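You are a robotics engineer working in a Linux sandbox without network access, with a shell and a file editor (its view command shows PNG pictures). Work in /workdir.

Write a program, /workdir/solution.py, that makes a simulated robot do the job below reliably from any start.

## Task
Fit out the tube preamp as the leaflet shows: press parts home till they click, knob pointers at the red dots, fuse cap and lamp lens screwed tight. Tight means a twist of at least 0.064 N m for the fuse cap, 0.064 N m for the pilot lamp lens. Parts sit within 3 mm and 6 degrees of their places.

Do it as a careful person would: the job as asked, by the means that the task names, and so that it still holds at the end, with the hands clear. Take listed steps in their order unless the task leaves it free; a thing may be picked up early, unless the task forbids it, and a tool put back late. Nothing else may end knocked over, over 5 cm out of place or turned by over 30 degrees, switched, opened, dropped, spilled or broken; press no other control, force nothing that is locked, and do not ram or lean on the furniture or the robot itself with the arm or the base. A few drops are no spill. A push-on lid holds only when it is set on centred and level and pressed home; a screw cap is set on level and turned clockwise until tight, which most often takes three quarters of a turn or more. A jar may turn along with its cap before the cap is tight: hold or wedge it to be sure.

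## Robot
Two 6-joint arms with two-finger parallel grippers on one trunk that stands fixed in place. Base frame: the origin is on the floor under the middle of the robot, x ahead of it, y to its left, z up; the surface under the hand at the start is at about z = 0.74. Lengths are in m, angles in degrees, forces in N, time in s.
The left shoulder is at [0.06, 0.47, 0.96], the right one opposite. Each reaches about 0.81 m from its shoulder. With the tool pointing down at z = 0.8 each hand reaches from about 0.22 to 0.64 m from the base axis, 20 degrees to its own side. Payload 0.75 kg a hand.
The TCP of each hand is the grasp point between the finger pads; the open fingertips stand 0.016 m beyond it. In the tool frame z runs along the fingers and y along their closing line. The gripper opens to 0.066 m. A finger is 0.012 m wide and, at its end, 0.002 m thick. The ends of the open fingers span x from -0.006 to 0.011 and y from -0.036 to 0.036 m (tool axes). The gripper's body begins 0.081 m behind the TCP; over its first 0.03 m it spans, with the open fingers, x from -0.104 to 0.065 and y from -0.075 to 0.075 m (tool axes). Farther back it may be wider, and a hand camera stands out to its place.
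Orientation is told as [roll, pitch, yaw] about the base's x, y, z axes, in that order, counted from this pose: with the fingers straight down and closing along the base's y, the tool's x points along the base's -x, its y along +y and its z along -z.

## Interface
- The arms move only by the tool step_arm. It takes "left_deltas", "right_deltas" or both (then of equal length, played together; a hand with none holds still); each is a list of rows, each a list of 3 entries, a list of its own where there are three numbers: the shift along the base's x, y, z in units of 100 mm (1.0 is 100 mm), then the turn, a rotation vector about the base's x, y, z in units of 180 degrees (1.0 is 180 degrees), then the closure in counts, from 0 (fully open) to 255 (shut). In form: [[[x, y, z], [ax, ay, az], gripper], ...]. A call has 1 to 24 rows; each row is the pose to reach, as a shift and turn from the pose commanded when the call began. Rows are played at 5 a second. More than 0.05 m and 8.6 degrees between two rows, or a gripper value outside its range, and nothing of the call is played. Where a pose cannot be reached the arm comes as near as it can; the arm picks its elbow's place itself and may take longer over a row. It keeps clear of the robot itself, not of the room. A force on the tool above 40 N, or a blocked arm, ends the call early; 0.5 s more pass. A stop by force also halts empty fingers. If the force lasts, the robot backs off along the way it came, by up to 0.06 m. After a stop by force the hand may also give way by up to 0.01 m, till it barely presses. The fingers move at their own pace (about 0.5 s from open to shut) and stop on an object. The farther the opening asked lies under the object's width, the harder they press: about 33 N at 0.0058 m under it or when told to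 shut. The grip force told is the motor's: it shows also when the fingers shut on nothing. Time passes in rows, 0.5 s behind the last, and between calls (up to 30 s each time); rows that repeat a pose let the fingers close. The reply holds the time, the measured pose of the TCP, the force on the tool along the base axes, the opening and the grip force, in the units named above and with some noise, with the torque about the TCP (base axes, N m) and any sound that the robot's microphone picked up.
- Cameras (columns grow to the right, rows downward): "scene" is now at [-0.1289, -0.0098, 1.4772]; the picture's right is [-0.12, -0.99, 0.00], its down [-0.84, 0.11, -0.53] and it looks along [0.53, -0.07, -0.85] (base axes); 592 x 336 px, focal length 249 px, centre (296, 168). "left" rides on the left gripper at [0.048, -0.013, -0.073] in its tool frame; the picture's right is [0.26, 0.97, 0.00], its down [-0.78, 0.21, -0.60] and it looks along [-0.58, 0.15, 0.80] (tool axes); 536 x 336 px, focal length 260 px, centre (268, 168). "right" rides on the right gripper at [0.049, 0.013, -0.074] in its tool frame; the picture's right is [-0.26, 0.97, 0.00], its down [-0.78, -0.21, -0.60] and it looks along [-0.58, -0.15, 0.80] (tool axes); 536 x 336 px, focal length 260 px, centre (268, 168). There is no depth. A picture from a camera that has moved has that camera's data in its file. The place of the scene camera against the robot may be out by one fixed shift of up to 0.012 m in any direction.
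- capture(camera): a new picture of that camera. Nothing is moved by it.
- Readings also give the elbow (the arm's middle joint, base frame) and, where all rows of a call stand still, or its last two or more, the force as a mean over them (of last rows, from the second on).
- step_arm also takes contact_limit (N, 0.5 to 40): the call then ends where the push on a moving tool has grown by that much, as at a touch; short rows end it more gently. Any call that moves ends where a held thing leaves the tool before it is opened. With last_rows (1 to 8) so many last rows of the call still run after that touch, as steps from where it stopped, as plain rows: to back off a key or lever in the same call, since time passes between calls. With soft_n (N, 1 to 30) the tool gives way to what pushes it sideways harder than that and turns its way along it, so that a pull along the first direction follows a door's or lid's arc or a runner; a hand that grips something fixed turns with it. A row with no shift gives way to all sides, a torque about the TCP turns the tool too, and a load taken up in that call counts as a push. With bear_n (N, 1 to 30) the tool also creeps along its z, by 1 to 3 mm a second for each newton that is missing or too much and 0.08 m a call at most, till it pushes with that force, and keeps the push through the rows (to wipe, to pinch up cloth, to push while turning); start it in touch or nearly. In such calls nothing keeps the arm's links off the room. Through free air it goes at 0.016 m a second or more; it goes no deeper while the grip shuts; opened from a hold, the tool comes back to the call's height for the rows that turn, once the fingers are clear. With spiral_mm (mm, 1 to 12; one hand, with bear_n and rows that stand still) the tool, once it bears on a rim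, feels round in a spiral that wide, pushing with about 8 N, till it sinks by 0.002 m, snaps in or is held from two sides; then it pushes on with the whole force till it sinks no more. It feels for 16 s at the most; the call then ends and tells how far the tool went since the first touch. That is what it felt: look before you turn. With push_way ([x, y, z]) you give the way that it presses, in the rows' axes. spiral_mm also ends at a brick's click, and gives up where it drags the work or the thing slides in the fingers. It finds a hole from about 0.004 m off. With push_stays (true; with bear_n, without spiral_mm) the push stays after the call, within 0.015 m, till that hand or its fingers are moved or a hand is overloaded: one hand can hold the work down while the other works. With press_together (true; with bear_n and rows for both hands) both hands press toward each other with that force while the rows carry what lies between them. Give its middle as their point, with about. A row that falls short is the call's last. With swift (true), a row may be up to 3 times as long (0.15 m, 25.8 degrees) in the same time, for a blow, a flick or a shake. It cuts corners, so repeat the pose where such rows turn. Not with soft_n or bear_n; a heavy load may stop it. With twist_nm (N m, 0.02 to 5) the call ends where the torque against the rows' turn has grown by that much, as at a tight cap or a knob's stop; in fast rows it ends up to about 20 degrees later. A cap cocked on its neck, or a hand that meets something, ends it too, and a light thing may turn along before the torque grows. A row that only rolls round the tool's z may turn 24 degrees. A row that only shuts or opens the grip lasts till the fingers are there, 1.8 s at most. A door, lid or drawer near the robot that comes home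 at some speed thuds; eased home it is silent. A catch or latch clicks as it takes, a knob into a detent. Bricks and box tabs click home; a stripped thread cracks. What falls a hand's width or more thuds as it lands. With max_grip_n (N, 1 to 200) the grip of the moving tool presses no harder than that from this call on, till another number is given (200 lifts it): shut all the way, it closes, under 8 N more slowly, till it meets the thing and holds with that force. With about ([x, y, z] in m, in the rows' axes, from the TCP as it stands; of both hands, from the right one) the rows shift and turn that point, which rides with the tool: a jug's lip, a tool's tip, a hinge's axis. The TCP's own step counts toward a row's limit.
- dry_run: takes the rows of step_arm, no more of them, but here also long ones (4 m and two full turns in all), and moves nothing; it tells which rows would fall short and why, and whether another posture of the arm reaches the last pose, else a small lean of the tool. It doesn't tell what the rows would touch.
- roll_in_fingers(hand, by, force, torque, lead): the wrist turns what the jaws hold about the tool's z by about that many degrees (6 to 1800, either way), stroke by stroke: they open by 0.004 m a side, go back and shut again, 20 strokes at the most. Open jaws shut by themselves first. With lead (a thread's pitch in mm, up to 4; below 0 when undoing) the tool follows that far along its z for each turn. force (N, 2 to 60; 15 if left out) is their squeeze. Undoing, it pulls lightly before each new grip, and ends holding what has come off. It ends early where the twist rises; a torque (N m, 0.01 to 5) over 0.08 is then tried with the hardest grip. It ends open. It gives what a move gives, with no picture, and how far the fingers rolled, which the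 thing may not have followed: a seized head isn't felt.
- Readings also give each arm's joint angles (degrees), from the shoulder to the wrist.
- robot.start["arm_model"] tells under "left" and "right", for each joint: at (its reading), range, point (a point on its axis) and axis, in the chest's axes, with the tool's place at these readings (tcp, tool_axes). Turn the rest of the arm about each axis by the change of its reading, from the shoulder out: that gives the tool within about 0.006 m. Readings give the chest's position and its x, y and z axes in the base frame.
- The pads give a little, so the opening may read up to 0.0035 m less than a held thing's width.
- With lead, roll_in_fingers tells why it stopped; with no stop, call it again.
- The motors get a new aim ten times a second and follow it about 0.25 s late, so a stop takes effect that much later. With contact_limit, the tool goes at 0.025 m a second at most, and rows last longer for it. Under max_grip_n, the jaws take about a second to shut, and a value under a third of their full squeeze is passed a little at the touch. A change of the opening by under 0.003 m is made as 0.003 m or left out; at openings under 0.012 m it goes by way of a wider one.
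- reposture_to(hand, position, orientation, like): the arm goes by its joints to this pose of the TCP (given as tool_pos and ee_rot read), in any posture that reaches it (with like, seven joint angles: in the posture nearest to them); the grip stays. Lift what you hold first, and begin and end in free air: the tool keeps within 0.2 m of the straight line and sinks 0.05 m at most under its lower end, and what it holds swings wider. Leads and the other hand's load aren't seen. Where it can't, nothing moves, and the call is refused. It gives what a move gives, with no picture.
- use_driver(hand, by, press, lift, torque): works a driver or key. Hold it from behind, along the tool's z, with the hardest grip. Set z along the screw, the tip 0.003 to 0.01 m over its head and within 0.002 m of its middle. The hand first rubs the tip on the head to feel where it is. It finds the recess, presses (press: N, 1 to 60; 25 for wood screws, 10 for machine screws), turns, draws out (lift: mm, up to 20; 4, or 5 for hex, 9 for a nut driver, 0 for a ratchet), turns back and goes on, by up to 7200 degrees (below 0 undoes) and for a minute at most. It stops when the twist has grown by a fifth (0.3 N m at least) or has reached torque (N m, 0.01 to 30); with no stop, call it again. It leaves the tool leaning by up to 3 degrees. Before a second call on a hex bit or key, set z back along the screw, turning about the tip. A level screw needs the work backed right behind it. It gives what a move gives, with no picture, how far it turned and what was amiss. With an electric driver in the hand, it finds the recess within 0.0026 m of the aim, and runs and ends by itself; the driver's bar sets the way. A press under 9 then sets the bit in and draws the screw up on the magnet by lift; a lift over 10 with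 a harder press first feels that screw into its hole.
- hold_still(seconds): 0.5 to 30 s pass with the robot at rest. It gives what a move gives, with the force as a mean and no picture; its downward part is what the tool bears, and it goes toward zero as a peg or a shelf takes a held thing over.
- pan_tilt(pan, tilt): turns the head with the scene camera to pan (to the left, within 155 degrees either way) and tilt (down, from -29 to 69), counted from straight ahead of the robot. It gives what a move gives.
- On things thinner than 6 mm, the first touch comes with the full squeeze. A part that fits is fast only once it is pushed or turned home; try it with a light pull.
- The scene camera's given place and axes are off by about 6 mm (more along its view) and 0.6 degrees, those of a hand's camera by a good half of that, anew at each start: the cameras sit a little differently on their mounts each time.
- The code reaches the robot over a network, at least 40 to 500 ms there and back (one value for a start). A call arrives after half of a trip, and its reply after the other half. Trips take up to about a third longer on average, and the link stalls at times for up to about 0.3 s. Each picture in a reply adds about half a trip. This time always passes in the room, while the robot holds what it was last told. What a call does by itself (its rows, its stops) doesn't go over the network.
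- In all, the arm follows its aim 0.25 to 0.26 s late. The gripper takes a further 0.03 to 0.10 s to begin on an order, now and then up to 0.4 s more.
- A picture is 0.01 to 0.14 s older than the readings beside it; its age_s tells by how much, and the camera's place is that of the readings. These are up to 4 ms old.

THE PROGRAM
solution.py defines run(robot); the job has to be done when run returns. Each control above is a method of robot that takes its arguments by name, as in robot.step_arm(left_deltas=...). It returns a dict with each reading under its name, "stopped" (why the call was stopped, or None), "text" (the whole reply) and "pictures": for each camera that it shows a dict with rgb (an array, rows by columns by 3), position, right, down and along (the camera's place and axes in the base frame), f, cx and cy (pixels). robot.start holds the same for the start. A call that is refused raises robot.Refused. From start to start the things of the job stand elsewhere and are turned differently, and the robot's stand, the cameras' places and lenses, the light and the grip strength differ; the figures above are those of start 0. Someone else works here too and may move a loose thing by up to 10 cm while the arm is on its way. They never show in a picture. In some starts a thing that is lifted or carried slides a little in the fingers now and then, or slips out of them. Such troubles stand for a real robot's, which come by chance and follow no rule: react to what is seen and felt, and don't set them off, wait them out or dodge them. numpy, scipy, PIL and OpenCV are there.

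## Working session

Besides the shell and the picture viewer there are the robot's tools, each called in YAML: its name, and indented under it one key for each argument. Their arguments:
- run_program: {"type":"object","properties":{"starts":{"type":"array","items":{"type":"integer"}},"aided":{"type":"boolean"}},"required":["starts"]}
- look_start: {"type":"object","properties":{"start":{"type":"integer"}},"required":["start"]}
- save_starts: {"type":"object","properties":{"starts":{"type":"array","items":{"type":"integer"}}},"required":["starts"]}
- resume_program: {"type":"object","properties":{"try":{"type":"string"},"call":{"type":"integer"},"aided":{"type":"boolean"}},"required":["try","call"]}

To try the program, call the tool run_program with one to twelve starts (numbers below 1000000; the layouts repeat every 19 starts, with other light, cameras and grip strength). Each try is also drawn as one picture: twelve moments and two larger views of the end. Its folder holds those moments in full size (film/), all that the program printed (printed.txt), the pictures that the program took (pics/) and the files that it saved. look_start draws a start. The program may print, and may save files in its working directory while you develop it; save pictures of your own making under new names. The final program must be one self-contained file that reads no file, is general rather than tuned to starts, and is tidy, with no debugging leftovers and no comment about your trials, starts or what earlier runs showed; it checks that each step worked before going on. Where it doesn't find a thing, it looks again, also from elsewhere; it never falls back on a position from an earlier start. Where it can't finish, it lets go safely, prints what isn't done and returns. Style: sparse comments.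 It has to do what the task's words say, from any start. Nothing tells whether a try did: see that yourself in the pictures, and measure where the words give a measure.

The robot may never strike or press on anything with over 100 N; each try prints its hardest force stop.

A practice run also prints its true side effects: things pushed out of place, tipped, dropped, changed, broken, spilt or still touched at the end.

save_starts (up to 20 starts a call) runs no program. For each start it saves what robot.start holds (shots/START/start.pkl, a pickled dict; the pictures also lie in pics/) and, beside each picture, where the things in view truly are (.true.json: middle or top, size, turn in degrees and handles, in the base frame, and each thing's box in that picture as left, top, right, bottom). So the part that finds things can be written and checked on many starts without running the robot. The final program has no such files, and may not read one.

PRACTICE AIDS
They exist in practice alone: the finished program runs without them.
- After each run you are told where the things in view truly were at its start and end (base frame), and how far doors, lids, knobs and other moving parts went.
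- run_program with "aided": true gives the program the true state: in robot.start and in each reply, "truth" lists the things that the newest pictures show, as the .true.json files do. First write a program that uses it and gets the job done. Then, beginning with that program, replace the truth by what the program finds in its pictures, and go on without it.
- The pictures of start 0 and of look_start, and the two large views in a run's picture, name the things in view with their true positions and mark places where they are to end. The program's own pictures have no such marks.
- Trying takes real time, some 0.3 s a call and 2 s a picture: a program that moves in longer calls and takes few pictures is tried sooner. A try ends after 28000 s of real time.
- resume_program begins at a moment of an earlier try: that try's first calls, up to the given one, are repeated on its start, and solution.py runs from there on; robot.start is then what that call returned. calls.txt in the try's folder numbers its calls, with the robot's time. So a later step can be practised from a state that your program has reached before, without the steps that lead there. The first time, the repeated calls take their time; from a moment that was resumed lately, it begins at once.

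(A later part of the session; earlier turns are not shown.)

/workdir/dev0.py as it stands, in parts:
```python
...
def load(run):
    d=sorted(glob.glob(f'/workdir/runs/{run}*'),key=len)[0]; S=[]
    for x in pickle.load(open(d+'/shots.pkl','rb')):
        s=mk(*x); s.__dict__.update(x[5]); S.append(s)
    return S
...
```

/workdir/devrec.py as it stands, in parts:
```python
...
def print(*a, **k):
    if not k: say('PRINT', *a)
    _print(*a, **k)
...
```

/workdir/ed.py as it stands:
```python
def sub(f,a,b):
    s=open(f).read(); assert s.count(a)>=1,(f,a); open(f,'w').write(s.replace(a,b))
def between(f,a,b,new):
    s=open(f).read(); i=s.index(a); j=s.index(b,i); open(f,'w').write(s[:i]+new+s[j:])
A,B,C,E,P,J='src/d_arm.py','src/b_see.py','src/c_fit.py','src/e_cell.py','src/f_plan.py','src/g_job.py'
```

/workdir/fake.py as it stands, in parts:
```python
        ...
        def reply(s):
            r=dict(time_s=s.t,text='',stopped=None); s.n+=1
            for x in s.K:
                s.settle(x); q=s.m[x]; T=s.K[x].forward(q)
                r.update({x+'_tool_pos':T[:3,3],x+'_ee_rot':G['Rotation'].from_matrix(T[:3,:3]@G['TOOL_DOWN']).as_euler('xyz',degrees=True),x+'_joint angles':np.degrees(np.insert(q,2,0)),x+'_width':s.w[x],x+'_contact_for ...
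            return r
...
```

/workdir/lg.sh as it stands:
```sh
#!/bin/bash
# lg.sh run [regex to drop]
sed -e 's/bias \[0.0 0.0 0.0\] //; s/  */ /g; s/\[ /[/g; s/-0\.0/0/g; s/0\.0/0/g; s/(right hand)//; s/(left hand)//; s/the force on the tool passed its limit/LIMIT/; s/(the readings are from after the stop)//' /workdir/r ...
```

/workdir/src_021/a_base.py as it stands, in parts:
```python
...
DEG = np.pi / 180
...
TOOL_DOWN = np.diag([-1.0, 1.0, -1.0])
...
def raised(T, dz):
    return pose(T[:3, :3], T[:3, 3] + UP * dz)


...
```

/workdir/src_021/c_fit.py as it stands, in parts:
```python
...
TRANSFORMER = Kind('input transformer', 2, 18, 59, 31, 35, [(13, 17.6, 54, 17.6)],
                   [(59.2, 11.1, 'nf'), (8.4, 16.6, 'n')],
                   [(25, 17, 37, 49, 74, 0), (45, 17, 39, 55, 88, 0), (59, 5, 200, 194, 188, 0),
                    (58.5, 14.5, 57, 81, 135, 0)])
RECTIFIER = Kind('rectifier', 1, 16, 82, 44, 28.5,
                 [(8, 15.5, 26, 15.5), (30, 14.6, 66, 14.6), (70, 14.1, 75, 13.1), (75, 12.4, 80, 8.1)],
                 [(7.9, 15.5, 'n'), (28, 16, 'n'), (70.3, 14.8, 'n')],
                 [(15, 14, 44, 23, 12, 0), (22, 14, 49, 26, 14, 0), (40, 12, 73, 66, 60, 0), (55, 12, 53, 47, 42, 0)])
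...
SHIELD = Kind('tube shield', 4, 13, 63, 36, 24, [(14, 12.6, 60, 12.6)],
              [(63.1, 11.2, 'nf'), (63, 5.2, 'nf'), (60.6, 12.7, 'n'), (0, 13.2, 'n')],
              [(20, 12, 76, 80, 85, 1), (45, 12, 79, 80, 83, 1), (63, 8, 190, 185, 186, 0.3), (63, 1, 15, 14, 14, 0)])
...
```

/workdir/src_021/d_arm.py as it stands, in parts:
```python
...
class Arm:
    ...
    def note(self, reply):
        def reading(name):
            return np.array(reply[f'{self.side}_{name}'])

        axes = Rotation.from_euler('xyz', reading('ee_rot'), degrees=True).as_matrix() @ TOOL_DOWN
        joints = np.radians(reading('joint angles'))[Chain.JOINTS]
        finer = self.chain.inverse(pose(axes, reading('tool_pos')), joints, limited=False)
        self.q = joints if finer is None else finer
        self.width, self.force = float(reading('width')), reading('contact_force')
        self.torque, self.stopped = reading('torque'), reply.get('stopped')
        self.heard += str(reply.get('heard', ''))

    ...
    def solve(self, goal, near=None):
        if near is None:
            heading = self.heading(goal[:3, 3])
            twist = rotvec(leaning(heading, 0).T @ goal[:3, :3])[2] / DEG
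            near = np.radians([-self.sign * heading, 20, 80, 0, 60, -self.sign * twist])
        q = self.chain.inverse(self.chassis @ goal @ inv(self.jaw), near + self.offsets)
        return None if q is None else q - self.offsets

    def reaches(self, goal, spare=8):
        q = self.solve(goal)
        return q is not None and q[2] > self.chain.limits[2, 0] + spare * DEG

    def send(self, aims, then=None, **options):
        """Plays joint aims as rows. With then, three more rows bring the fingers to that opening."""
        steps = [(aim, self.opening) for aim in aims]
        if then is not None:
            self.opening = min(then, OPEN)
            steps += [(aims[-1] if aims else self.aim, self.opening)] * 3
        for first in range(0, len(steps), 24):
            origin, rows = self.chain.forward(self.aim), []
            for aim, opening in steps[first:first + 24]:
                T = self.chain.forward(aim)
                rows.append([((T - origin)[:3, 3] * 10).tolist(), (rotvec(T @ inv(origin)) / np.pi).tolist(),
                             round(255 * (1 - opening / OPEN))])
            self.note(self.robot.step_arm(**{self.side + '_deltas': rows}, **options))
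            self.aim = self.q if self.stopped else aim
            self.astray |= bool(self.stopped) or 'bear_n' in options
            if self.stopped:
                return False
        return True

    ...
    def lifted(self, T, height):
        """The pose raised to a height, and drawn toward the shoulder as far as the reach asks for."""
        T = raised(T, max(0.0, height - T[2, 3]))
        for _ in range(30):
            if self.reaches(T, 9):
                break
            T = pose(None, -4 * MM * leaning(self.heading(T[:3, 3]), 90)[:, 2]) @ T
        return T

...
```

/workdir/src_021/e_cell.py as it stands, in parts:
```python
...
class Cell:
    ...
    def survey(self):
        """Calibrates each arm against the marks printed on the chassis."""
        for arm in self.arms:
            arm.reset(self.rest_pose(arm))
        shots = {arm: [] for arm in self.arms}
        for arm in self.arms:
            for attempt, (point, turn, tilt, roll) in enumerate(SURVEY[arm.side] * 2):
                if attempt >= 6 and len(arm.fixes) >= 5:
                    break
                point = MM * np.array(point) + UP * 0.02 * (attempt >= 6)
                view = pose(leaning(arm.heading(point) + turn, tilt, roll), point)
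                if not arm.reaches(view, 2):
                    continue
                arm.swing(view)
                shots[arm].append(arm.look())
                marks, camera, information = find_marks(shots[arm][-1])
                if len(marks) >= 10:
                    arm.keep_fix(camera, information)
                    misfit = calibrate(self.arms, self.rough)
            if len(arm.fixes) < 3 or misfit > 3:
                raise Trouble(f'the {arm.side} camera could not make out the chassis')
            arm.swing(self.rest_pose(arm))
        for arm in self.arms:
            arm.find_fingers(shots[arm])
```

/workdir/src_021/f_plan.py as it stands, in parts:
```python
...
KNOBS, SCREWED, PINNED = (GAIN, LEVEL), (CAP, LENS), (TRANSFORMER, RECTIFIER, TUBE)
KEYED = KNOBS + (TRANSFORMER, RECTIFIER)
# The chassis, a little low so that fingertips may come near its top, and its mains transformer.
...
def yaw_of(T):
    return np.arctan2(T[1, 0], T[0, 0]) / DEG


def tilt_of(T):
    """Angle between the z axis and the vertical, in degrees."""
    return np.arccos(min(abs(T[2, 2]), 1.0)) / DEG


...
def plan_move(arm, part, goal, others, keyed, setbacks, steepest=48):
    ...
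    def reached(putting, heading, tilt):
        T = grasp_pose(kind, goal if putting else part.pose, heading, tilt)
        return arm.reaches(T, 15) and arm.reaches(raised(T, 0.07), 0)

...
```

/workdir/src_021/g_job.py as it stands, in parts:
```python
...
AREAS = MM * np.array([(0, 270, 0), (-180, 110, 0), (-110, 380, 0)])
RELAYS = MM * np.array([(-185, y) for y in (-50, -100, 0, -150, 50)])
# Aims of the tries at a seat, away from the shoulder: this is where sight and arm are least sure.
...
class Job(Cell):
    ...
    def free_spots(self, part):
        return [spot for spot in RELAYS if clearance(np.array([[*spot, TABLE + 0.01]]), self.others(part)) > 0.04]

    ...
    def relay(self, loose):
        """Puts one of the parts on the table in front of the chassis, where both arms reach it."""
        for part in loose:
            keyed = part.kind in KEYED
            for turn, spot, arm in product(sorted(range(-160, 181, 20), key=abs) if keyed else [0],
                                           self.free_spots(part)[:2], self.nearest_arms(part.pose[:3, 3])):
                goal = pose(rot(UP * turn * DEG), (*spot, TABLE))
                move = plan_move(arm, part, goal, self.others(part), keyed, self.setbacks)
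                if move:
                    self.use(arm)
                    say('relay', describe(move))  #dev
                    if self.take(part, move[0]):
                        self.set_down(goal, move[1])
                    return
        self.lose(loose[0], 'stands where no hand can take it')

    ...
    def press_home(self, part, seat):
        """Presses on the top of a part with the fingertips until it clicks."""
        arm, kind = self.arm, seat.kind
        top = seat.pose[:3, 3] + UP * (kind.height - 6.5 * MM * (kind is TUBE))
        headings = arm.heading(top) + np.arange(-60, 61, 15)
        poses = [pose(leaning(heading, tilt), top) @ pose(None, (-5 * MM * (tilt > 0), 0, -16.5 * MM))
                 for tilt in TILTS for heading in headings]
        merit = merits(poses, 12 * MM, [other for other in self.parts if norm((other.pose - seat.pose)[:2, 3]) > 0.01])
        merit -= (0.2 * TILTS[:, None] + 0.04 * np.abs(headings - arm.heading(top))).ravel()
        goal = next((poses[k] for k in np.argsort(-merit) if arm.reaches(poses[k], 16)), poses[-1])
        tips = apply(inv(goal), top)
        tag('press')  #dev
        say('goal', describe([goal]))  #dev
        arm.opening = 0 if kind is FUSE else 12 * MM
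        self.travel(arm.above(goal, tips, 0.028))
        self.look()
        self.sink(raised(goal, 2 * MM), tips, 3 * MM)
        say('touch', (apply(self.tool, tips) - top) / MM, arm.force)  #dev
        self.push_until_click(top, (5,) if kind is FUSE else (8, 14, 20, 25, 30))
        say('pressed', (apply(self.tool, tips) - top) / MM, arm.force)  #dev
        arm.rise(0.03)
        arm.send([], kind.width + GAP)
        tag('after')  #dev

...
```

```bash
cd /workdir && cat t22.py; ./lg.sh 021_start22 "zzz" 220 | grep -A12 "fuse FUSE: wall" | head -40
```

```text
from dev0 import *
import fake,sys
PL=dict(xfmr=[(90,305,-43),(90,230,-43)],rect=[(153,268,-43)],tube=[(-40,300,-43),(-40,235,-43),(20,300,-43),(20,235,-43)],
 shield=[(150,-215,-50),(150,-275,-50),(88,-215,-50),(88,-275,-50)],fuse=[(-50,-335,-50)],cap=[(15,-335,-50)],lens=[(88,-335,-50)],gain=[(15,-215,-50),(-50,-215,-50)],level=[(15,-275,-50),(-50,-275,-50)])
NM=dict(zip(PL,KINDS))
r=fake.make(globals(),2)
def study(ch,order,spare):
    C=pose(rot(UP*ch[2]*DEG),(*ch[:2],.802)); j=Job.__new__(Job); j.arms=j.left,j.right=[Arm(r,s,C) for s in('left','right')]
    j.setbacks=0; j.losses=[]; j.load=None; j.parts=[Part(NM[n],pose(None,np.array(p)/1000)) for n in NM for p in PL[n]]
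    def d(arm,T,k): 
        return 'h%4.0f t%2.0f e%3.0f c%3.0f'%(yaw_of(T[:3,:3]@TOOL_DOWN),tilt_of(T),arm.solve(T)[2]/DEG,clearance(apply(T,hand_points(k.width+GAP))[None],j.others(part))[0]/MM)
    for k in order:
        seat=SEATS[k]; kind=seat.kind
        for _ in range(3):
            loose=sorted((p for p in j.parts if p.kind is kind and not p.seated),key=lambda p:min(a.distance(p.pose[:3,3]) for a in j.arms))
            plan=j.plan(seat,loose)
            if plan:
                arm,part,m=plan; print('%-18s %-9s'%(kind.name,seat.name),arm.side[0],d(arm,m[0],kind),'|',d(arm,m[1],kind)); part.pose=seat.pose; part.seated=True; break
            part=loose[0]; done=[]
            def take(p,g): done.append(g); return True
            def sd(goal,put): print('   relay',' '*19,j.arm.side[0],d(j.arm,done[0],kind),'|',d(j.arm,put,kind)); part.pose=goal
            j.take=take; j.set_down=sd; j.use=lambda a:setattr(j,'arm',a)
            try: j.relay(loose)
            except Trouble as w: print('!!!',w); j.parts.remove(part); break
import dev0; dev0.say=lambda *a:0; dev0.describe=lambda m:0
if __name__=='__main__':
    for ch in eval(sys.argv[1]):
        print(ch); study(ch,eval(sys.argv[2]),0)
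1132 fuse FUSE: wall 1824
1136 fuse FUSE: move right [-51 -335 -17] h20 t0 [-58 -131 44] h41 t0
1138 fuse FUSE:pre >> right hand out of reach, approached as far as the arm can: row 6 (row 6: joint 2 at its end (1 is at the shoulder); short by 016 m and 2.0 degrees) / stopped in row 7 : LIMIT at 40 N ;=
1138 fuse FUSE:pre PRINT FUSE: the arm met something on its way
1145 fuse FUSE: wall 1838
1145 fuse FUSE: move right [-51 -335 -17] h30 t0 [-58 -131 44] h41 t0
1152 fuse FUSE:pre locate 1.23 [0.1 0.6 -0.2] yaw 0 | err [-1.1 1.1 -0.2] yaw 0 tilt 0
1155 fuse FUSE:at locate 1.33 [-0.1 -0.2 0.4] yaw 0 | err [-1.3 0.9 0.3] yaw 0 tilt 0
1155 fuse FUSE:at grasp error [-1.3 -1.5 2.0]
1157 fuse FUSE:shut width 4.8
1157 fuse FUSE:shut load 0.57 0.54 moved [0 0 0] tilt 0 yaw 0 | err [-1.5 0.2 0.2] yaw 5 tilt 1
1163 fuse FUSE:high load 0.64 0.63 moved [0 0 0] tilt 1 yaw 11 bias [0 -1.2 0.4] | err [-0.8 -0.4 0.3] yaw 17 tilt 2
1166 fuse FUSE:down lowered [1.4 -0.9 8.7] tilt 1.2 F [-16.0 -15.7 9.1]
1167 fuse FUSE:high load 0.93 0.92 moved [0 0 0] tilt 0 yaw 11 bias [0 -1.2 0.1] | err [-0.1 0.2 0] yaw 18 tilt 1
1170 fuse FUSE:down lowered [0.9 -1.2 8.7] tilt 0.5 F [-10.6 -11.0 9.8]
1172 fuse FUSE:high load 0.97 0.97 moved [0 0 0] tilt 0 yaw 11 bias [-0.1 -1.2 0.3] | err [-0.4 -0.4 0.4] yaw 18 tilt 1
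1174 fuse FUSE:down lowered [-0.3 -0.5 -1.5] tilt 0.2 F [-15.7 -16.2 0.3]
```

```bash
cd /workdir && ./lg.sh 021_start32 "zzz" 170 | grep "knob GAIN1"; ./lg.sh 021_start27 "zzz" 170 | grep "recti RE";  ./lg.sh 021_start35 "zzz" 170 | grep "shiel V3" | grep -E "grasp|move |relay"
```

```text
 986 knob GAIN1: wall 2060
 986 knob GAIN1: relay right [-49 -214 -27] h50 t4 [-185 -50 -39] h51 t4
 992 knob GAIN1:pre locate 1.01 [-7.1 9.1 2.0] yaw -1 | err [0.9 -1.9 2.5] yaw -1 tilt 0
 992 knob GAIN1: wall 2070
 992 knob GAIN1: relay right [-56 -205 -25] h70 t0 [-185 -50 -39] h71 t0
 996 knob GAIN1:pre locate 1.04 [-9.8 14.9 0.2] yaw 1 | err [0.1 -1.0 2.7] yaw 0 tilt 0
 996 knob GAIN1: wall 2078
 996 knob GAIN1: relay right [-66 -191 -25] h90 t4 [-185 -51 -39] h89 t4
1000 knob GAIN1:pre locate 1.27 [-0.2 -0.8 -0.2] yaw 0 | err [0 -1.8 2.5] yaw 0 tilt 0
1002 knob GAIN1:at locate 1.23 [0 0.2 -0.3] yaw 1 | err [-0.1 -1.6 2.2] yaw 0 tilt 0
1002 knob GAIN1:at grasp error [-0.6 1.8 0.1]
1004 knob GAIN1:shut width 26.9
1004 knob GAIN1:shut load 1.25 1.15 moved [0.2 0.4 0] tilt 0 yaw -0 bias [-0.8 -0.4 -0.7] | err [-0.5 -1.4 2.0] yaw 0 tilt 0
1012 knob GAIN1:high load 1.35 1.32 moved [0 0 0] tilt 0 yaw -0 | err [1.0 -1.8 1.4] yaw 0 tilt 0
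1014 knob GAIN1:down lowered [0.7 1.2 1.4] tilt 0.7 F [-7.1 -9.9 8.7]
1018 knob GAIN1: wall 2112
1022 knob GAIN1: move left [-184 -49 -39] h-40 t0 [-62 128 27] h-39 t0
1025 knob GAIN1:pre locate 1.27 [-2.4 2.1 1.7] yaw -1 | err [-1.7 0.3 2.2] yaw 0 tilt 0
1027 knob GAIN1:at locate 1.29 [-0.1 0.1 0.1] yaw -1 | err [-1.8 0.4 2.3] yaw 0 tilt 0
1027 knob GAIN1:at grasp error [1.6 -1.6 1.2]
1029 knob GAIN1:shut width 26.6
1029 knob GAIN1:shut load 1.54 1.50 moved [0 0 0] tilt 0 yaw -1 bias [-1.2 0 0.9] | err [-1.6 0.1 2.3] yaw 0 tilt 0
1035 knob GAIN1:high load 1.54 1.53 moved [0 0 0] tilt 0 yaw 0 bias [0.1 -0.3 0] | err [0.2 -0.3 1.3] yaw 0 tilt 0
1038 knob GAIN1:down lowered [-0.1 0.2 -6.8] tilt 0.7 F [-8.0 5.0 2.2]
1038 knob GAIN1:down load 1.59 1.55 moved [0.1 0 0] tilt 1 yaw -0 bias [0 -0.3 -0.2] | err [-0.5 -0.6 0.5] yaw 0 tilt 1
1038 knob GAIN1:down entered [-0.8 0.3 2.0] F [-8.0 5.0 2.2]
1040 knob GAIN1:down push 8 [-60.8 127.4 27.4] [4.5 -4.2 13.9]
1041 knob GAIN1:down >> heard: snap
1041 knob GAIN1:down push 14 [-60.7 127.2 26.3] [4.6 -2.0 19.2]
1043 knob GAIN1:after inspect 0.68 [0 0 -0.5] yaw 0.3 | err [0 0 0] yaw 0 tilt 0
1045 knob GAIN1:after DONE
 140 recti RECTIF: wall 256
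 140 recti RECTIF: move left [146 270 7] h-20 t40 [57 -20 51] h-20 t40
 145 recti RECTIF:pre locate 1.33 [0.8 0.1 -0.1] yaw 0 | err [-2.2 1.1 -0.1] yaw 0 tilt 0
 149 recti RECTIF:at locate 1.15 [0.4 -0.4 -1.1] yaw 0 | err [-1.8 0.7 -1.2] yaw 0 tilt 0
 149 recti RECTIF:at grasp error [0.6 0.5 4.1]
 152 recti RECTIF:at locate 1.21 [-0.2 0.2 -0.2] yaw 0 | err [-2.0 0.9 -1.4] yaw 0 tilt 0
 152 recti RECTIF:at grasp error [2.0 -2.0 3.6]
 155 recti RECTIF:at locate 1.23 [0.1 0.1 0.1] yaw 0 | err [-1.9 1.0 -1.3] yaw 0 tilt 0
 155 recti RECTIF:at grasp error [0.1 0.7 -0.5]
 157 recti RECTIF:shut width 28.1
 157 recti RECTIF:shut load 1.41 1.38 moved [0 0 0] tilt 0 yaw -0 | err [-2.3 0.2 -1.2] yaw 0 tilt 0
 165 recti RECTIF:high load 1.13 1.07 moved [0 0 0] tilt 0 yaw -0 | err [-2.1 0.2 -1.0] yaw 0 tilt 2
 168 recti RECTIF:down lowered [0.9 -1.5 -1.0] tilt 0.4 F [-13.5 14.3 5.3]
 170 recti RECTIF:down nudged [1.7 -2.3 5.9] F [-3.3 3.0 7.3]
 171 recti RECTIF:high load 1.39 1.36 moved [0 0 0] tilt 0 yaw 0 | err [-1.6 -0.1 -0.6] yaw 1 tilt 2
 174 recti RECTIF:down lowered [0.3 0.4 -0.9] tilt 0.5 F [-10.9 11.2 6.4]
 175 recti RECTIF:down nudged [-1.1 1.7 6.1] F [-9.1 9.6 6.3]
 176 recti RECTIF:high load 1.35 1.33 moved [0 0 0] tilt 1 yaw -0 | err [-1.4 0.7 -1.0] yaw 1 tilt 1
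 179 recti RECTIF:down lowered [1.0 -0.5 -1.1] tilt 0.3 F [-13.8 14.2 3.9]
 180 recti RECTIF:down nudged [2.0 -1.4 5.8] F [12.5 -13.1 9.2]
 182 recti RECTIF:high load 1.40 1.39 moved [0 0 0] tilt 1 yaw 0 | err [-1.7 0.2 0] yaw 1 tilt 1
 184 recti RECTIF:down lowered [1.2 -1.8 -0.9] tilt 0.8 F [7.1 -6.6 5.2]
 186 recti RECTIF:down nudged [0.8 -1.6 6.0] F [6.8 -7.7 7.6]
 192 recti RECTIF:down >> the left tool went since the first touch: [0048, 0021, 0061] / stopped in row 2 : sank;=
 192 recti RECTIF:down load 1.27 1.21 moved [-0.5 -0.3 -1.4] tilt 1 yaw 1 | err [-1.7 0 -0.5] yaw 2 tilt 3
 192 recti RECTIF:down entered [-1.9 0.1 0.5] F [0 -1.7 0.8]
 195 recti RECTIF:after inspect 0.46 [-2.4 0.1 -0.7] yaw 0 | err [-3.4 0.1 -1.7] yaw 0 tilt 0
 198 recti RECTIF:press goal left [58 -18 99] h-42 t36
 204 recti RECTIF:press touch [-0.6 1.6 -0.3] [-18.5 15.9 -0.5]
 206 recti RECTIF:press push 8 [55.9 -15.9 97.8] [12.9 -12.5 13.8]
 207 recti RECTIF:press >> heard: snap
 207 recti RECTIF:press push 14 [55.4 -16.0 96.9] [-4.6 2.6 15.8]
 207 recti RECTIF:press pressed [-2.4 2.3 -2.4] [-4.6 2.6 15.8]
 210 recti RECTIF:after inspect 0.43 [-0.8 0.1 -0.7] yaw 0 | err [-0.8 0.1 -0.7] yaw -1 tilt 0
 210 recti RECTIF:after DONE
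 543 shiel V3: relay right [88 -216 -6] h60 t16 [-186 -52 -18] h59 t16
 550 shiel V3:at grasp error [-1.3 -0.1 -2.8]
 574 shiel V3: move left [-185 -48 -18] h-60 t12 [1 29 68] h-40 t12
 580 shiel V3:at grasp error [-0.7 1.5 5.8]
 584 shiel V3:at grasp error [3.7 -3.0 0]
 587 shiel V3:at grasp error [-2.8 2.6 2.3]
 591 shiel V3:at grasp error [0.3 0 0.1]
```

```bash
cd /workdir && python3 - <<'F'
from ed import *
sub(A,"""        q = self.solve(goal)
        return q is not None and q[2] > self.chain.limits[2, 0] + spare * DEG
""","""        \"\"\"Whether the arm gets there with its elbow and its wrist well bent.\"\"\"
        q = self.solve(goal)
        return q is not None and q[2] > self.chain.limits[2, 0] + spare * DEG and q[4] > wrist * DEG
""")
sub(A,"def reaches(self, goal, spare=8):","def reaches(self, goal, spare=8, wrist=16):")
sub(A,"if self.reaches(T, 9):","if self.reaches(T, 9, -90):")
sub(A,"self.torque, self.stopped = reading('torque'), reply.get('stopped')","self.torque, self.stopped = reading('torque'), bool(reply.get('stopped')) or 'out of reach' in reply['text']")
sub(A,"self.astray |= bool(self.stopped) or 'bear_n' in options","self.astray |= self.stopped or 'bear_n' in options")
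sub(E,"if not arm.reaches(view, 2):","if not arm.reaches(view, 2, -90):")
sub(P,"KEYED = KNOBS + (TRANSFORMER, RECTIFIER)","KEYED = KNOBS + PINNED + (SHIELD,)")
sub('t22.py',"'h%4.0f t%2.0f e%3.0f c%3.0f'%(yaw_of(T[:3,:3]@TOOL_DOWN),tilt_of(T),arm.solve(T)[2]/DEG,","'h%4.0f t%2.0f e%3.0f w%3.0f r%4.0f c%3.0f'%(yaw_of(T[:3,:3]@TOOL_DOWN),tilt_of(T),arm.solve(T)[2]/DEG,arm.solve(T)[4]/DEG,arm.solve(T)[3]/DEG,")
F
python3 t22.py "[(.539,.056,2),(.515,.029,0)]" "list(range(18))"; python3 - <<'F'
import pickle,numpy as np
L=pickle.load(open('/workdir/runs/021_start27/log.pkl','rb'))
print([ (e['side'][0],np.degrees(e['aims'][:,4]).min().round(),np.degrees(e['aims'][-1,4]).round()) for e in L if e['tag']==':'])
s=pickle.load(open('/workdir/shots/2/start.pkl','rb')); print(s.keys(), repr(s['text'][:200]))
F
```

```text
(0.539, 0.056, 2)
input transformer  INPUT 2   l h -30 t20 e 80 w 40 r  10 c 11 | h -30 t20 e 43 w 61 r  -3 c 12
input transformer  INPUT 1   l h -30 t20 e 73 w 42 r   6 c 13 | h -30 t20 e 62 w 52 r  -0 c 11
rectifier          RECTIFIER l h -50 t32 e 60 w 46 r  29 c 35 | h -50 t32 e 38 w 51 r   7 c  5
small tube         V4        l h -20 t20 e115 w 21 r   3 c 15 | h -20 t20 e 38 w 65 r -10 c  8
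small tube         V3        l h -40 t12 e102 w 37 r   6 c 25 | h -40 t12 e 47 w 67 r  -0 c  9
small tube         V2        l h -40 t 8 e 88 w 48 r   5 c 18 | h -40 t 8 e 56 w 67 r   0 c  9
small tube         V1        l h -50 t 0 e 72 w 63 r  -0 c 27 | h -50 t 0 e 56 w 76 r  -0 c  9
   relay                     r h  40 t12 e 37 w 69 r   4 c 16 | h  40 t12 e 75 w 48 r  -5 c 43
tube shield        V4        l h -50 t20 e 85 w 35 r  -7 c 42 | h -50 t20 e 40 w 65 r   2 c  9
   relay                     r h  50 t24 e 46 w 53 r  13 c 12 | h  50 t24 e 89 w 28 r  -6 c 42
tube shield        V3        l h -50 t12 e 75 w 48 r  -3 c 40 | h -50 t12 e 43 w 73 r   2 c  9
   relay                     r h  20 t28 e 37 w 50 r   0 c 13 | h  20 t28 e 87 w 35 r -33 c 64
tube shield        V2        l h -50 t 4 e 64 w 62 r  -1 c 36 | h -50 t 4 e 44 w 80 r   1 c  9
   relay                     r h  30 t48 e 57 w 17 r  19 c 10 | h  30 t48 e103 w 26 r-100 c 67
tube shield        V1        l h -40 t 0 e 58 w 69 r   0 c 36 | h -40 t 0 e 53 w 80 r  -0 c  9
fuse               FUSE      r h  20 t 0 e 86 w 55 r  -0 c 21 | h  41 t 0 e 41 w 83 r  -0 c  6
lamp lens          POWER     r h  20 t 8 e 44 w 67 r   1 c 29 | h  44 t 8 e 41 w 73 r  -0 c  7
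fuse cap           FUSE      r h  20 t 0 e 65 w 65 r  -0 c 14 | h  41 t 0 e 42 w 82 r  -0 c  7
   relay                     r h  50 t 4 e 72 w 57 r   1 c 11 | h  50 t 4 e 65 w 59 r  -0 c 24
gain knob          GAIN 1    l h -40 t 0 e 58 w 67 r   0 c 23 | h -40 t 0 e 77 w 64 r  -0 c 13
   relay                     r h  50 t 0 e 78 w 58 r  -0 c 18 | h  50 t 0 e 59 w 66 r   0 c 23
level knob         LEVEL 1   l h -50 t 4 e 65 w 59 r  -1 c 24 | h -50 t 4 e 71 w 63 r   1 c  9
gain knob          GAIN 2    r h  50 t28 e 80 w 30 r  22 c 11 | h  50 t28 e 38 w 53 r  -0 c 12
level knob         LEVEL 2   r h  50 t20 e 80 w 39 r  15 c 57 | h  50 t20 e 46 w 58 r   1 c 11
(0.515, 0.029, 0)
input transformer  INPUT 2   l h -30 t20 e 82 w 39 r  10 c 11 | h -30 t20 e 44 w 61 r  -3 c 12
input transformer  INPUT 1   l h -30 t20 e 75 w 41 r   5 c 13 | h -30 t20 e 63 w 51 r  -1 c 11
rectifier          RECTIFIER l h -50 t32 e 63 w 44 r  29 c 35 | h -50 t32 e 39 w 51 r   7 c  5
small tube         V4        l h -20 t20 e116 w 20 r   1 c 15 | h -20 t20 e 37 w 66 r -10 c  8
small tube         V3        l h -40 t12 e103 w 36 r   5 c 25 | h -40 t12 e 46 w 67 r  -1 c  9
small tube         V2        l h -40 t 8 e 89 w 47 r   5 c 18 | h -40 t 8 e 56 w 67 r   0 c  9
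small tube         V1        l h -50 t 0 e 73 w 62 r  -0 c 27 | h -50 t 0 e 56 w 75 r  -0 c  9
tube shield        V4        r h  40 t24 e 77 w 37 r  14 c 22 | h  40 t24 e 42 w 60 r  -3 c  9
   relay                     r h  60 t12 e 46 w 66 r   7 c 10 | h  60 t12 e 86 w 42 r   0 c 37
tube shield        V3        l h -60 t12 e 74 w 49 r  -0 c 37 | h -60 t12 e 42 w 74 r   4 c  9
   relay                     r h  40 t16 e 36 w 66 r   6 c 18 | h  40 t16 e 89 w 38 r  -9 c 46
tube shield        V2        l h -60 t 4 e 62 w 63 r  -0 c 34 | h -60 t 4 e 44 w 80 r   2 c  9
   relay                     r h  50 t28 e 44 w 51 r  17 c 16 | h  50 t28 e101 w 18 r -17 c 45
tube shield        V1        l h -60 t 0 e 56 w 70 r  -0 c 32 | h -60 t 0 e 54 w 80 r  -0 c  9
fuse               FUSE      r h  20 t 0 e 99 w 49 r  -0 c 21 | h  43 t 0 e 62 w 74 r  -0 c  6
lamp lens          POWER     r h  20 t 0 e 52 w 70 r  -0 c 32 | h  46 t 0 e 46 w 79 r  -0 c  7
fuse cap           FUSE      r h  20 t 0 e 81 w 57 r  -0 c 14 | h  43 t 0 e 62 w 72 r  -0 c  7
   relay                     r h  40 t 4 e 86 w 50 r   0 c 10 | h  40 t 4 e 76 w 54 r  -2 c 25
gain knob          GAIN 1    l h -40 t 0 e 56 w 68 r   0 c 23 | h -40 t 0 e 78 w 64 r  -0 c 13
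   relay                     r h  40 t 0 e 92 w 51 r  -0 c 23 | h  40 t 0 e 72 w 60 r   0 c 23
level knob         LEVEL 1   l h -50 t 4 e 63 w 60 r  -1 c 24 | h -50 t 4 e 71 w 63 r   1 c  9
gain knob          GAIN 2    r h  50 t20 e 86 w 35 r  13 c 13 | h  50 t20 e 43 w 60 r  -1 c 12
level knob         LEVEL 2   r h  50 t 8 e 82 w 49 r   5 c 40 | h  50 t 8 e 40 w 74 r  -0 c 13
[('l', np.float64(35.0), np.float64(35.0)), ('l', np.float64(35.0), np.float64(37.0)), ('l', np.float64(41.0), np.float64(64.0)), ('l', np.float64(64.0), np.float64(65.0)), ('l', np.float64(59.0), np.float64(59.0)), ('l', np.float64(29.0), np.float64(29.0)), ('l', np.float64(33.0), np.float64(57.0)), ('r', np.float64(39.0), np.float64(39.0)), ('r', np.float64(40.0), np.float64(45.0)), ('r', np.float64(51.0), np.float64(74.0)), ('r', np.float64(33.0), np.float64(33.0)), ('r', np.float64(34.0), np.float64(43.0)), ('r', np.float64(49.0), np.float64(75.0)), ('r', np.float64(57.0), np.float64(57.0))]
dict_keys(['stopped', 'text', 'time_s', 'left_tool_pos', 'left_ee_rot', 'left_contact_force', 'left_torque', 'left_width', 'left_grasp_force', 'left_joint angles', 'left_elbow', 'right_tool_pos', 'right_ee_rot', 'right_contact_force', 'right_torque', 'right_width', 'right_grasp_force', 'right_joint angles', 'right_elbow', 'chest position', 'chest axes', 'head pan, tilt', 'pictures', 'arm_model']) 'time_s: 0.0\nleft_tool_pos: [0.458, 0.332, 1.0175]\nleft_ee_rot: [0.2, 0.8, -0.2]\nleft_contact_force: [0.8, -0.2, 0.1]\nleft_torque: [0.03, 0.04, -0.01]\nleft_width: 0.066\nleft_grasp_force: 0.0\nleft_joint'
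```

```bash
cd /workdir && python3 - <<'F'
from ed import *
between(A,"    def reaches(self","    def send(self",'''    def reaches(self, goal, spare=8):
        q = self.solve(goal)
        return q is not None and q[2] > self.chain.limits[2, 0] + spare * DEG

    def at_ease(self, goal, spare):
        """Whether the arm reaches a pose with its wrist well bent, so that no joint has to spin round."""
        if not self.reaches(goal, spare):
            return False
        roll, bend = self.solve(goal)[3:5] / DEG
        return abs(roll) < 55 and bend > 15

''')
sub(A,"if self.reaches(T, 9, -90):","if self.reaches(T, 9):")
sub(E,"if not arm.reaches(view, 2, -90):","if not arm.reaches(view, 2):")
sub(P,"return arm.reaches(T, 15) and arm.reaches(raised(T, 0.07), 0)","return arm.at_ease(T, 15) and arm.at_ease(raised(T, 0.07), 0)")
sub(J,"if arm.reaches(poses[k], 16))","if arm.at_ease(poses[k], 16))")
sub(J,"self.free_spots(part)[:2], self.nearest_arms","self.free_spots(part), self.nearest_arms")
sub(J,"for y in (-50, -100, 0, -150, 50)]","for y in (-50, 0, -100, 50, -150)]")
F
time python3 t22.py "[(.539,.056,2),(.539,.064,-3),(.545,.07,0),(.515,.029,0),(.505,.02,3)]" "list(range(11))" | grep -E "^\(|relay|shield|!!"
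```

```text
(0.539, 0.056, 2)
   relay                     r h  40 t12 e 37 w 69 r   4 c 16 | h  40 t12 e 75 w 48 r  -5 c 43
tube shield        V4        l h -50 t20 e 85 w 35 r  -7 c 42 | h -50 t20 e 40 w 65 r   2 c  9
   relay                     r h  50 t24 e 46 w 53 r  13 c 12 | h  50 t24 e 89 w 28 r  -6 c 42
tube shield        V3        l h -50 t12 e 75 w 48 r  -3 c 40 | h -50 t12 e 43 w 73 r   2 c  9
   relay                     r h  20 t28 e 37 w 50 r   0 c 13 | h  20 t28 e 87 w 35 r -33 c 64
tube shield        V2        l h -50 t 4 e 64 w 62 r  -1 c 36 | h -50 t 4 e 44 w 80 r   1 c  9
   relay                     r h  30 t36 e 38 w 40 r   6 c  3 | h  30 t36 e 96 w 23 r -54 c 60
tube shield        V1        l h -40 t 0 e 58 w 69 r   0 c 36 | h -40 t 0 e 53 w 80 r  -0 c  9
(0.539, 0.064, -3)
   relay                     r h  40 t 8 e 44 w 69 r   2 c 14 | h  40 t 8 e 62 w 59 r  -4 c 39
tube shield        V4        l h -40 t20 e 91 w 32 r -10 c 47 | h -40 t20 e 45 w 63 r   1 c  9
   relay                     r h  60 t16 e 38 w 65 r   9 c 14 | h  60 t16 e 74 w 44 r  -1 c 39
tube shield        V3        l h -50 t12 e 83 w 44 r  -1 c 40 | h -50 t12 e 44 w 72 r   3 c  9
   relay                     r h  50 t24 e 39 w 57 r  13 c 27 | h  50 t24 e 83 w 32 r -11 c 42
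tube shield        V2        l h -50 t 4 e 73 w 57 r  -0 c 36 | h -50 t 4 e 43 w 81 r   1 c  9
   relay                     r h  50 t32 e 38 w 49 r  17 c 20 | h  50 t32 e 91 w 20 r -25 c 44
tube shield        V1        l h -40 t 0 e 68 w 64 r   0 c 36 | h -40 t 0 e 50 w 82 r  -0 c  9
(0.545, 0.07, 0)
   relay                     r h  40 t12 e 37 w 69 r   4 c 16 | h  40 t12 e 68 w 52 r  -5 c 43
tube shield        V4        l h -50 t20 e 89 w 32 r  -5 c 42 | h -50 t20 e 43 w 64 r   4 c  9
   relay                     r h  50 t24 e 44 w 53 r  12 c 12 | h  50 t24 e 83 w 31 r  -8 c 42
tube shield        V3        l h -40 t12 e 80 w 46 r  -5 c 43 | h -40 t12 e 45 w 71 r   1 c  9
   relay                     r h  30 t28 e 36 w 51 r   5 c 19 | h  30 t28 e 83 w 33 r -29 c 51
tube shield        V2        l h -50 t 4 e 70 w 59 r  -1 c 36 | h -50 t 4 e 45 w 80 r   1 c  9
   relay                     r h  30 t36 e 36 w 41 r   3 c  3 | h  30 t36 e 89 w 27 r -49 c 60
tube shield        V1        l h -40 t 0 e 65 w 66 r   0 c 36 | h -40 t 0 e 52 w 81 r  -0 c  9
(0.515, 0.029, 0)
tube shield        V4        r h  40 t24 e 77 w 37 r  14 c 22 | h  40 t24 e 42 w 60 r  -3 c  9
   relay                     r h  60 t12 e 46 w 66 r   7 c 10 | h  60 t12 e 86 w 42 r   0 c 37
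tube shield        V3        l h -60 t12 e 74 w 49 r  -0 c 37 | h -60 t12 e 42 w 74 r   4 c  9
   relay                     r h  40 t16 e 36 w 66 r   6 c 18 | h  40 t16 e 89 w 38 r  -9 c 46
tube shield        V2        l h -60 t 4 e 62 w 63 r  -0 c 34 | h -60 t 4 e 44 w 80 r   2 c  9
   relay                     r h  50 t28 e 44 w 51 r  17 c 16 | h  50 t28 e101 w 18 r -17 c 45
tube shield        V1        l h -60 t 0 e 56 w 70 r  -0 c 32 | h -60 t 0 e 54 w 80 r  -0 c  9
(0.505, 0.02, 3)
tube shield        V4        r h  40 t20 e 71 w 44 r  11 c 21 | h  40 t20 e 41 w 65 r  -1 c  9
   relay                     r h  60 t12 e 46 w 66 r   8 c 10 | h  60 t12 e 92 w 40 r   2 c 37
tube shield        V3        l h -50 t12 e 68 w 52 r  -4 c 40 | h -50 t12 e 45 w 72 r   1 c  9
   relay                     r h  20 t16 e 36 w 64 r   1 c 10 | h  20 t16 e 93 w 39 r -16 c 50
tube shield        V2        l h -60 t 4 e 56 w 66 r  -0 c 34 | h -60 t 4 e 48 w 79 r   1 c  9
   relay                     r h  40 t28 e 47 w 48 r  13 c  6 | h  40 t28 e106 w 18 r -30 c 49
tube shield        V1        l h -60 t 0 e 49 w 74 r   0 c 32 | h -60 t 0 e 58 w 78 r  -0 c  9
real	1m31.821s
user	1m29.403s
sys	0m2.595s
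```

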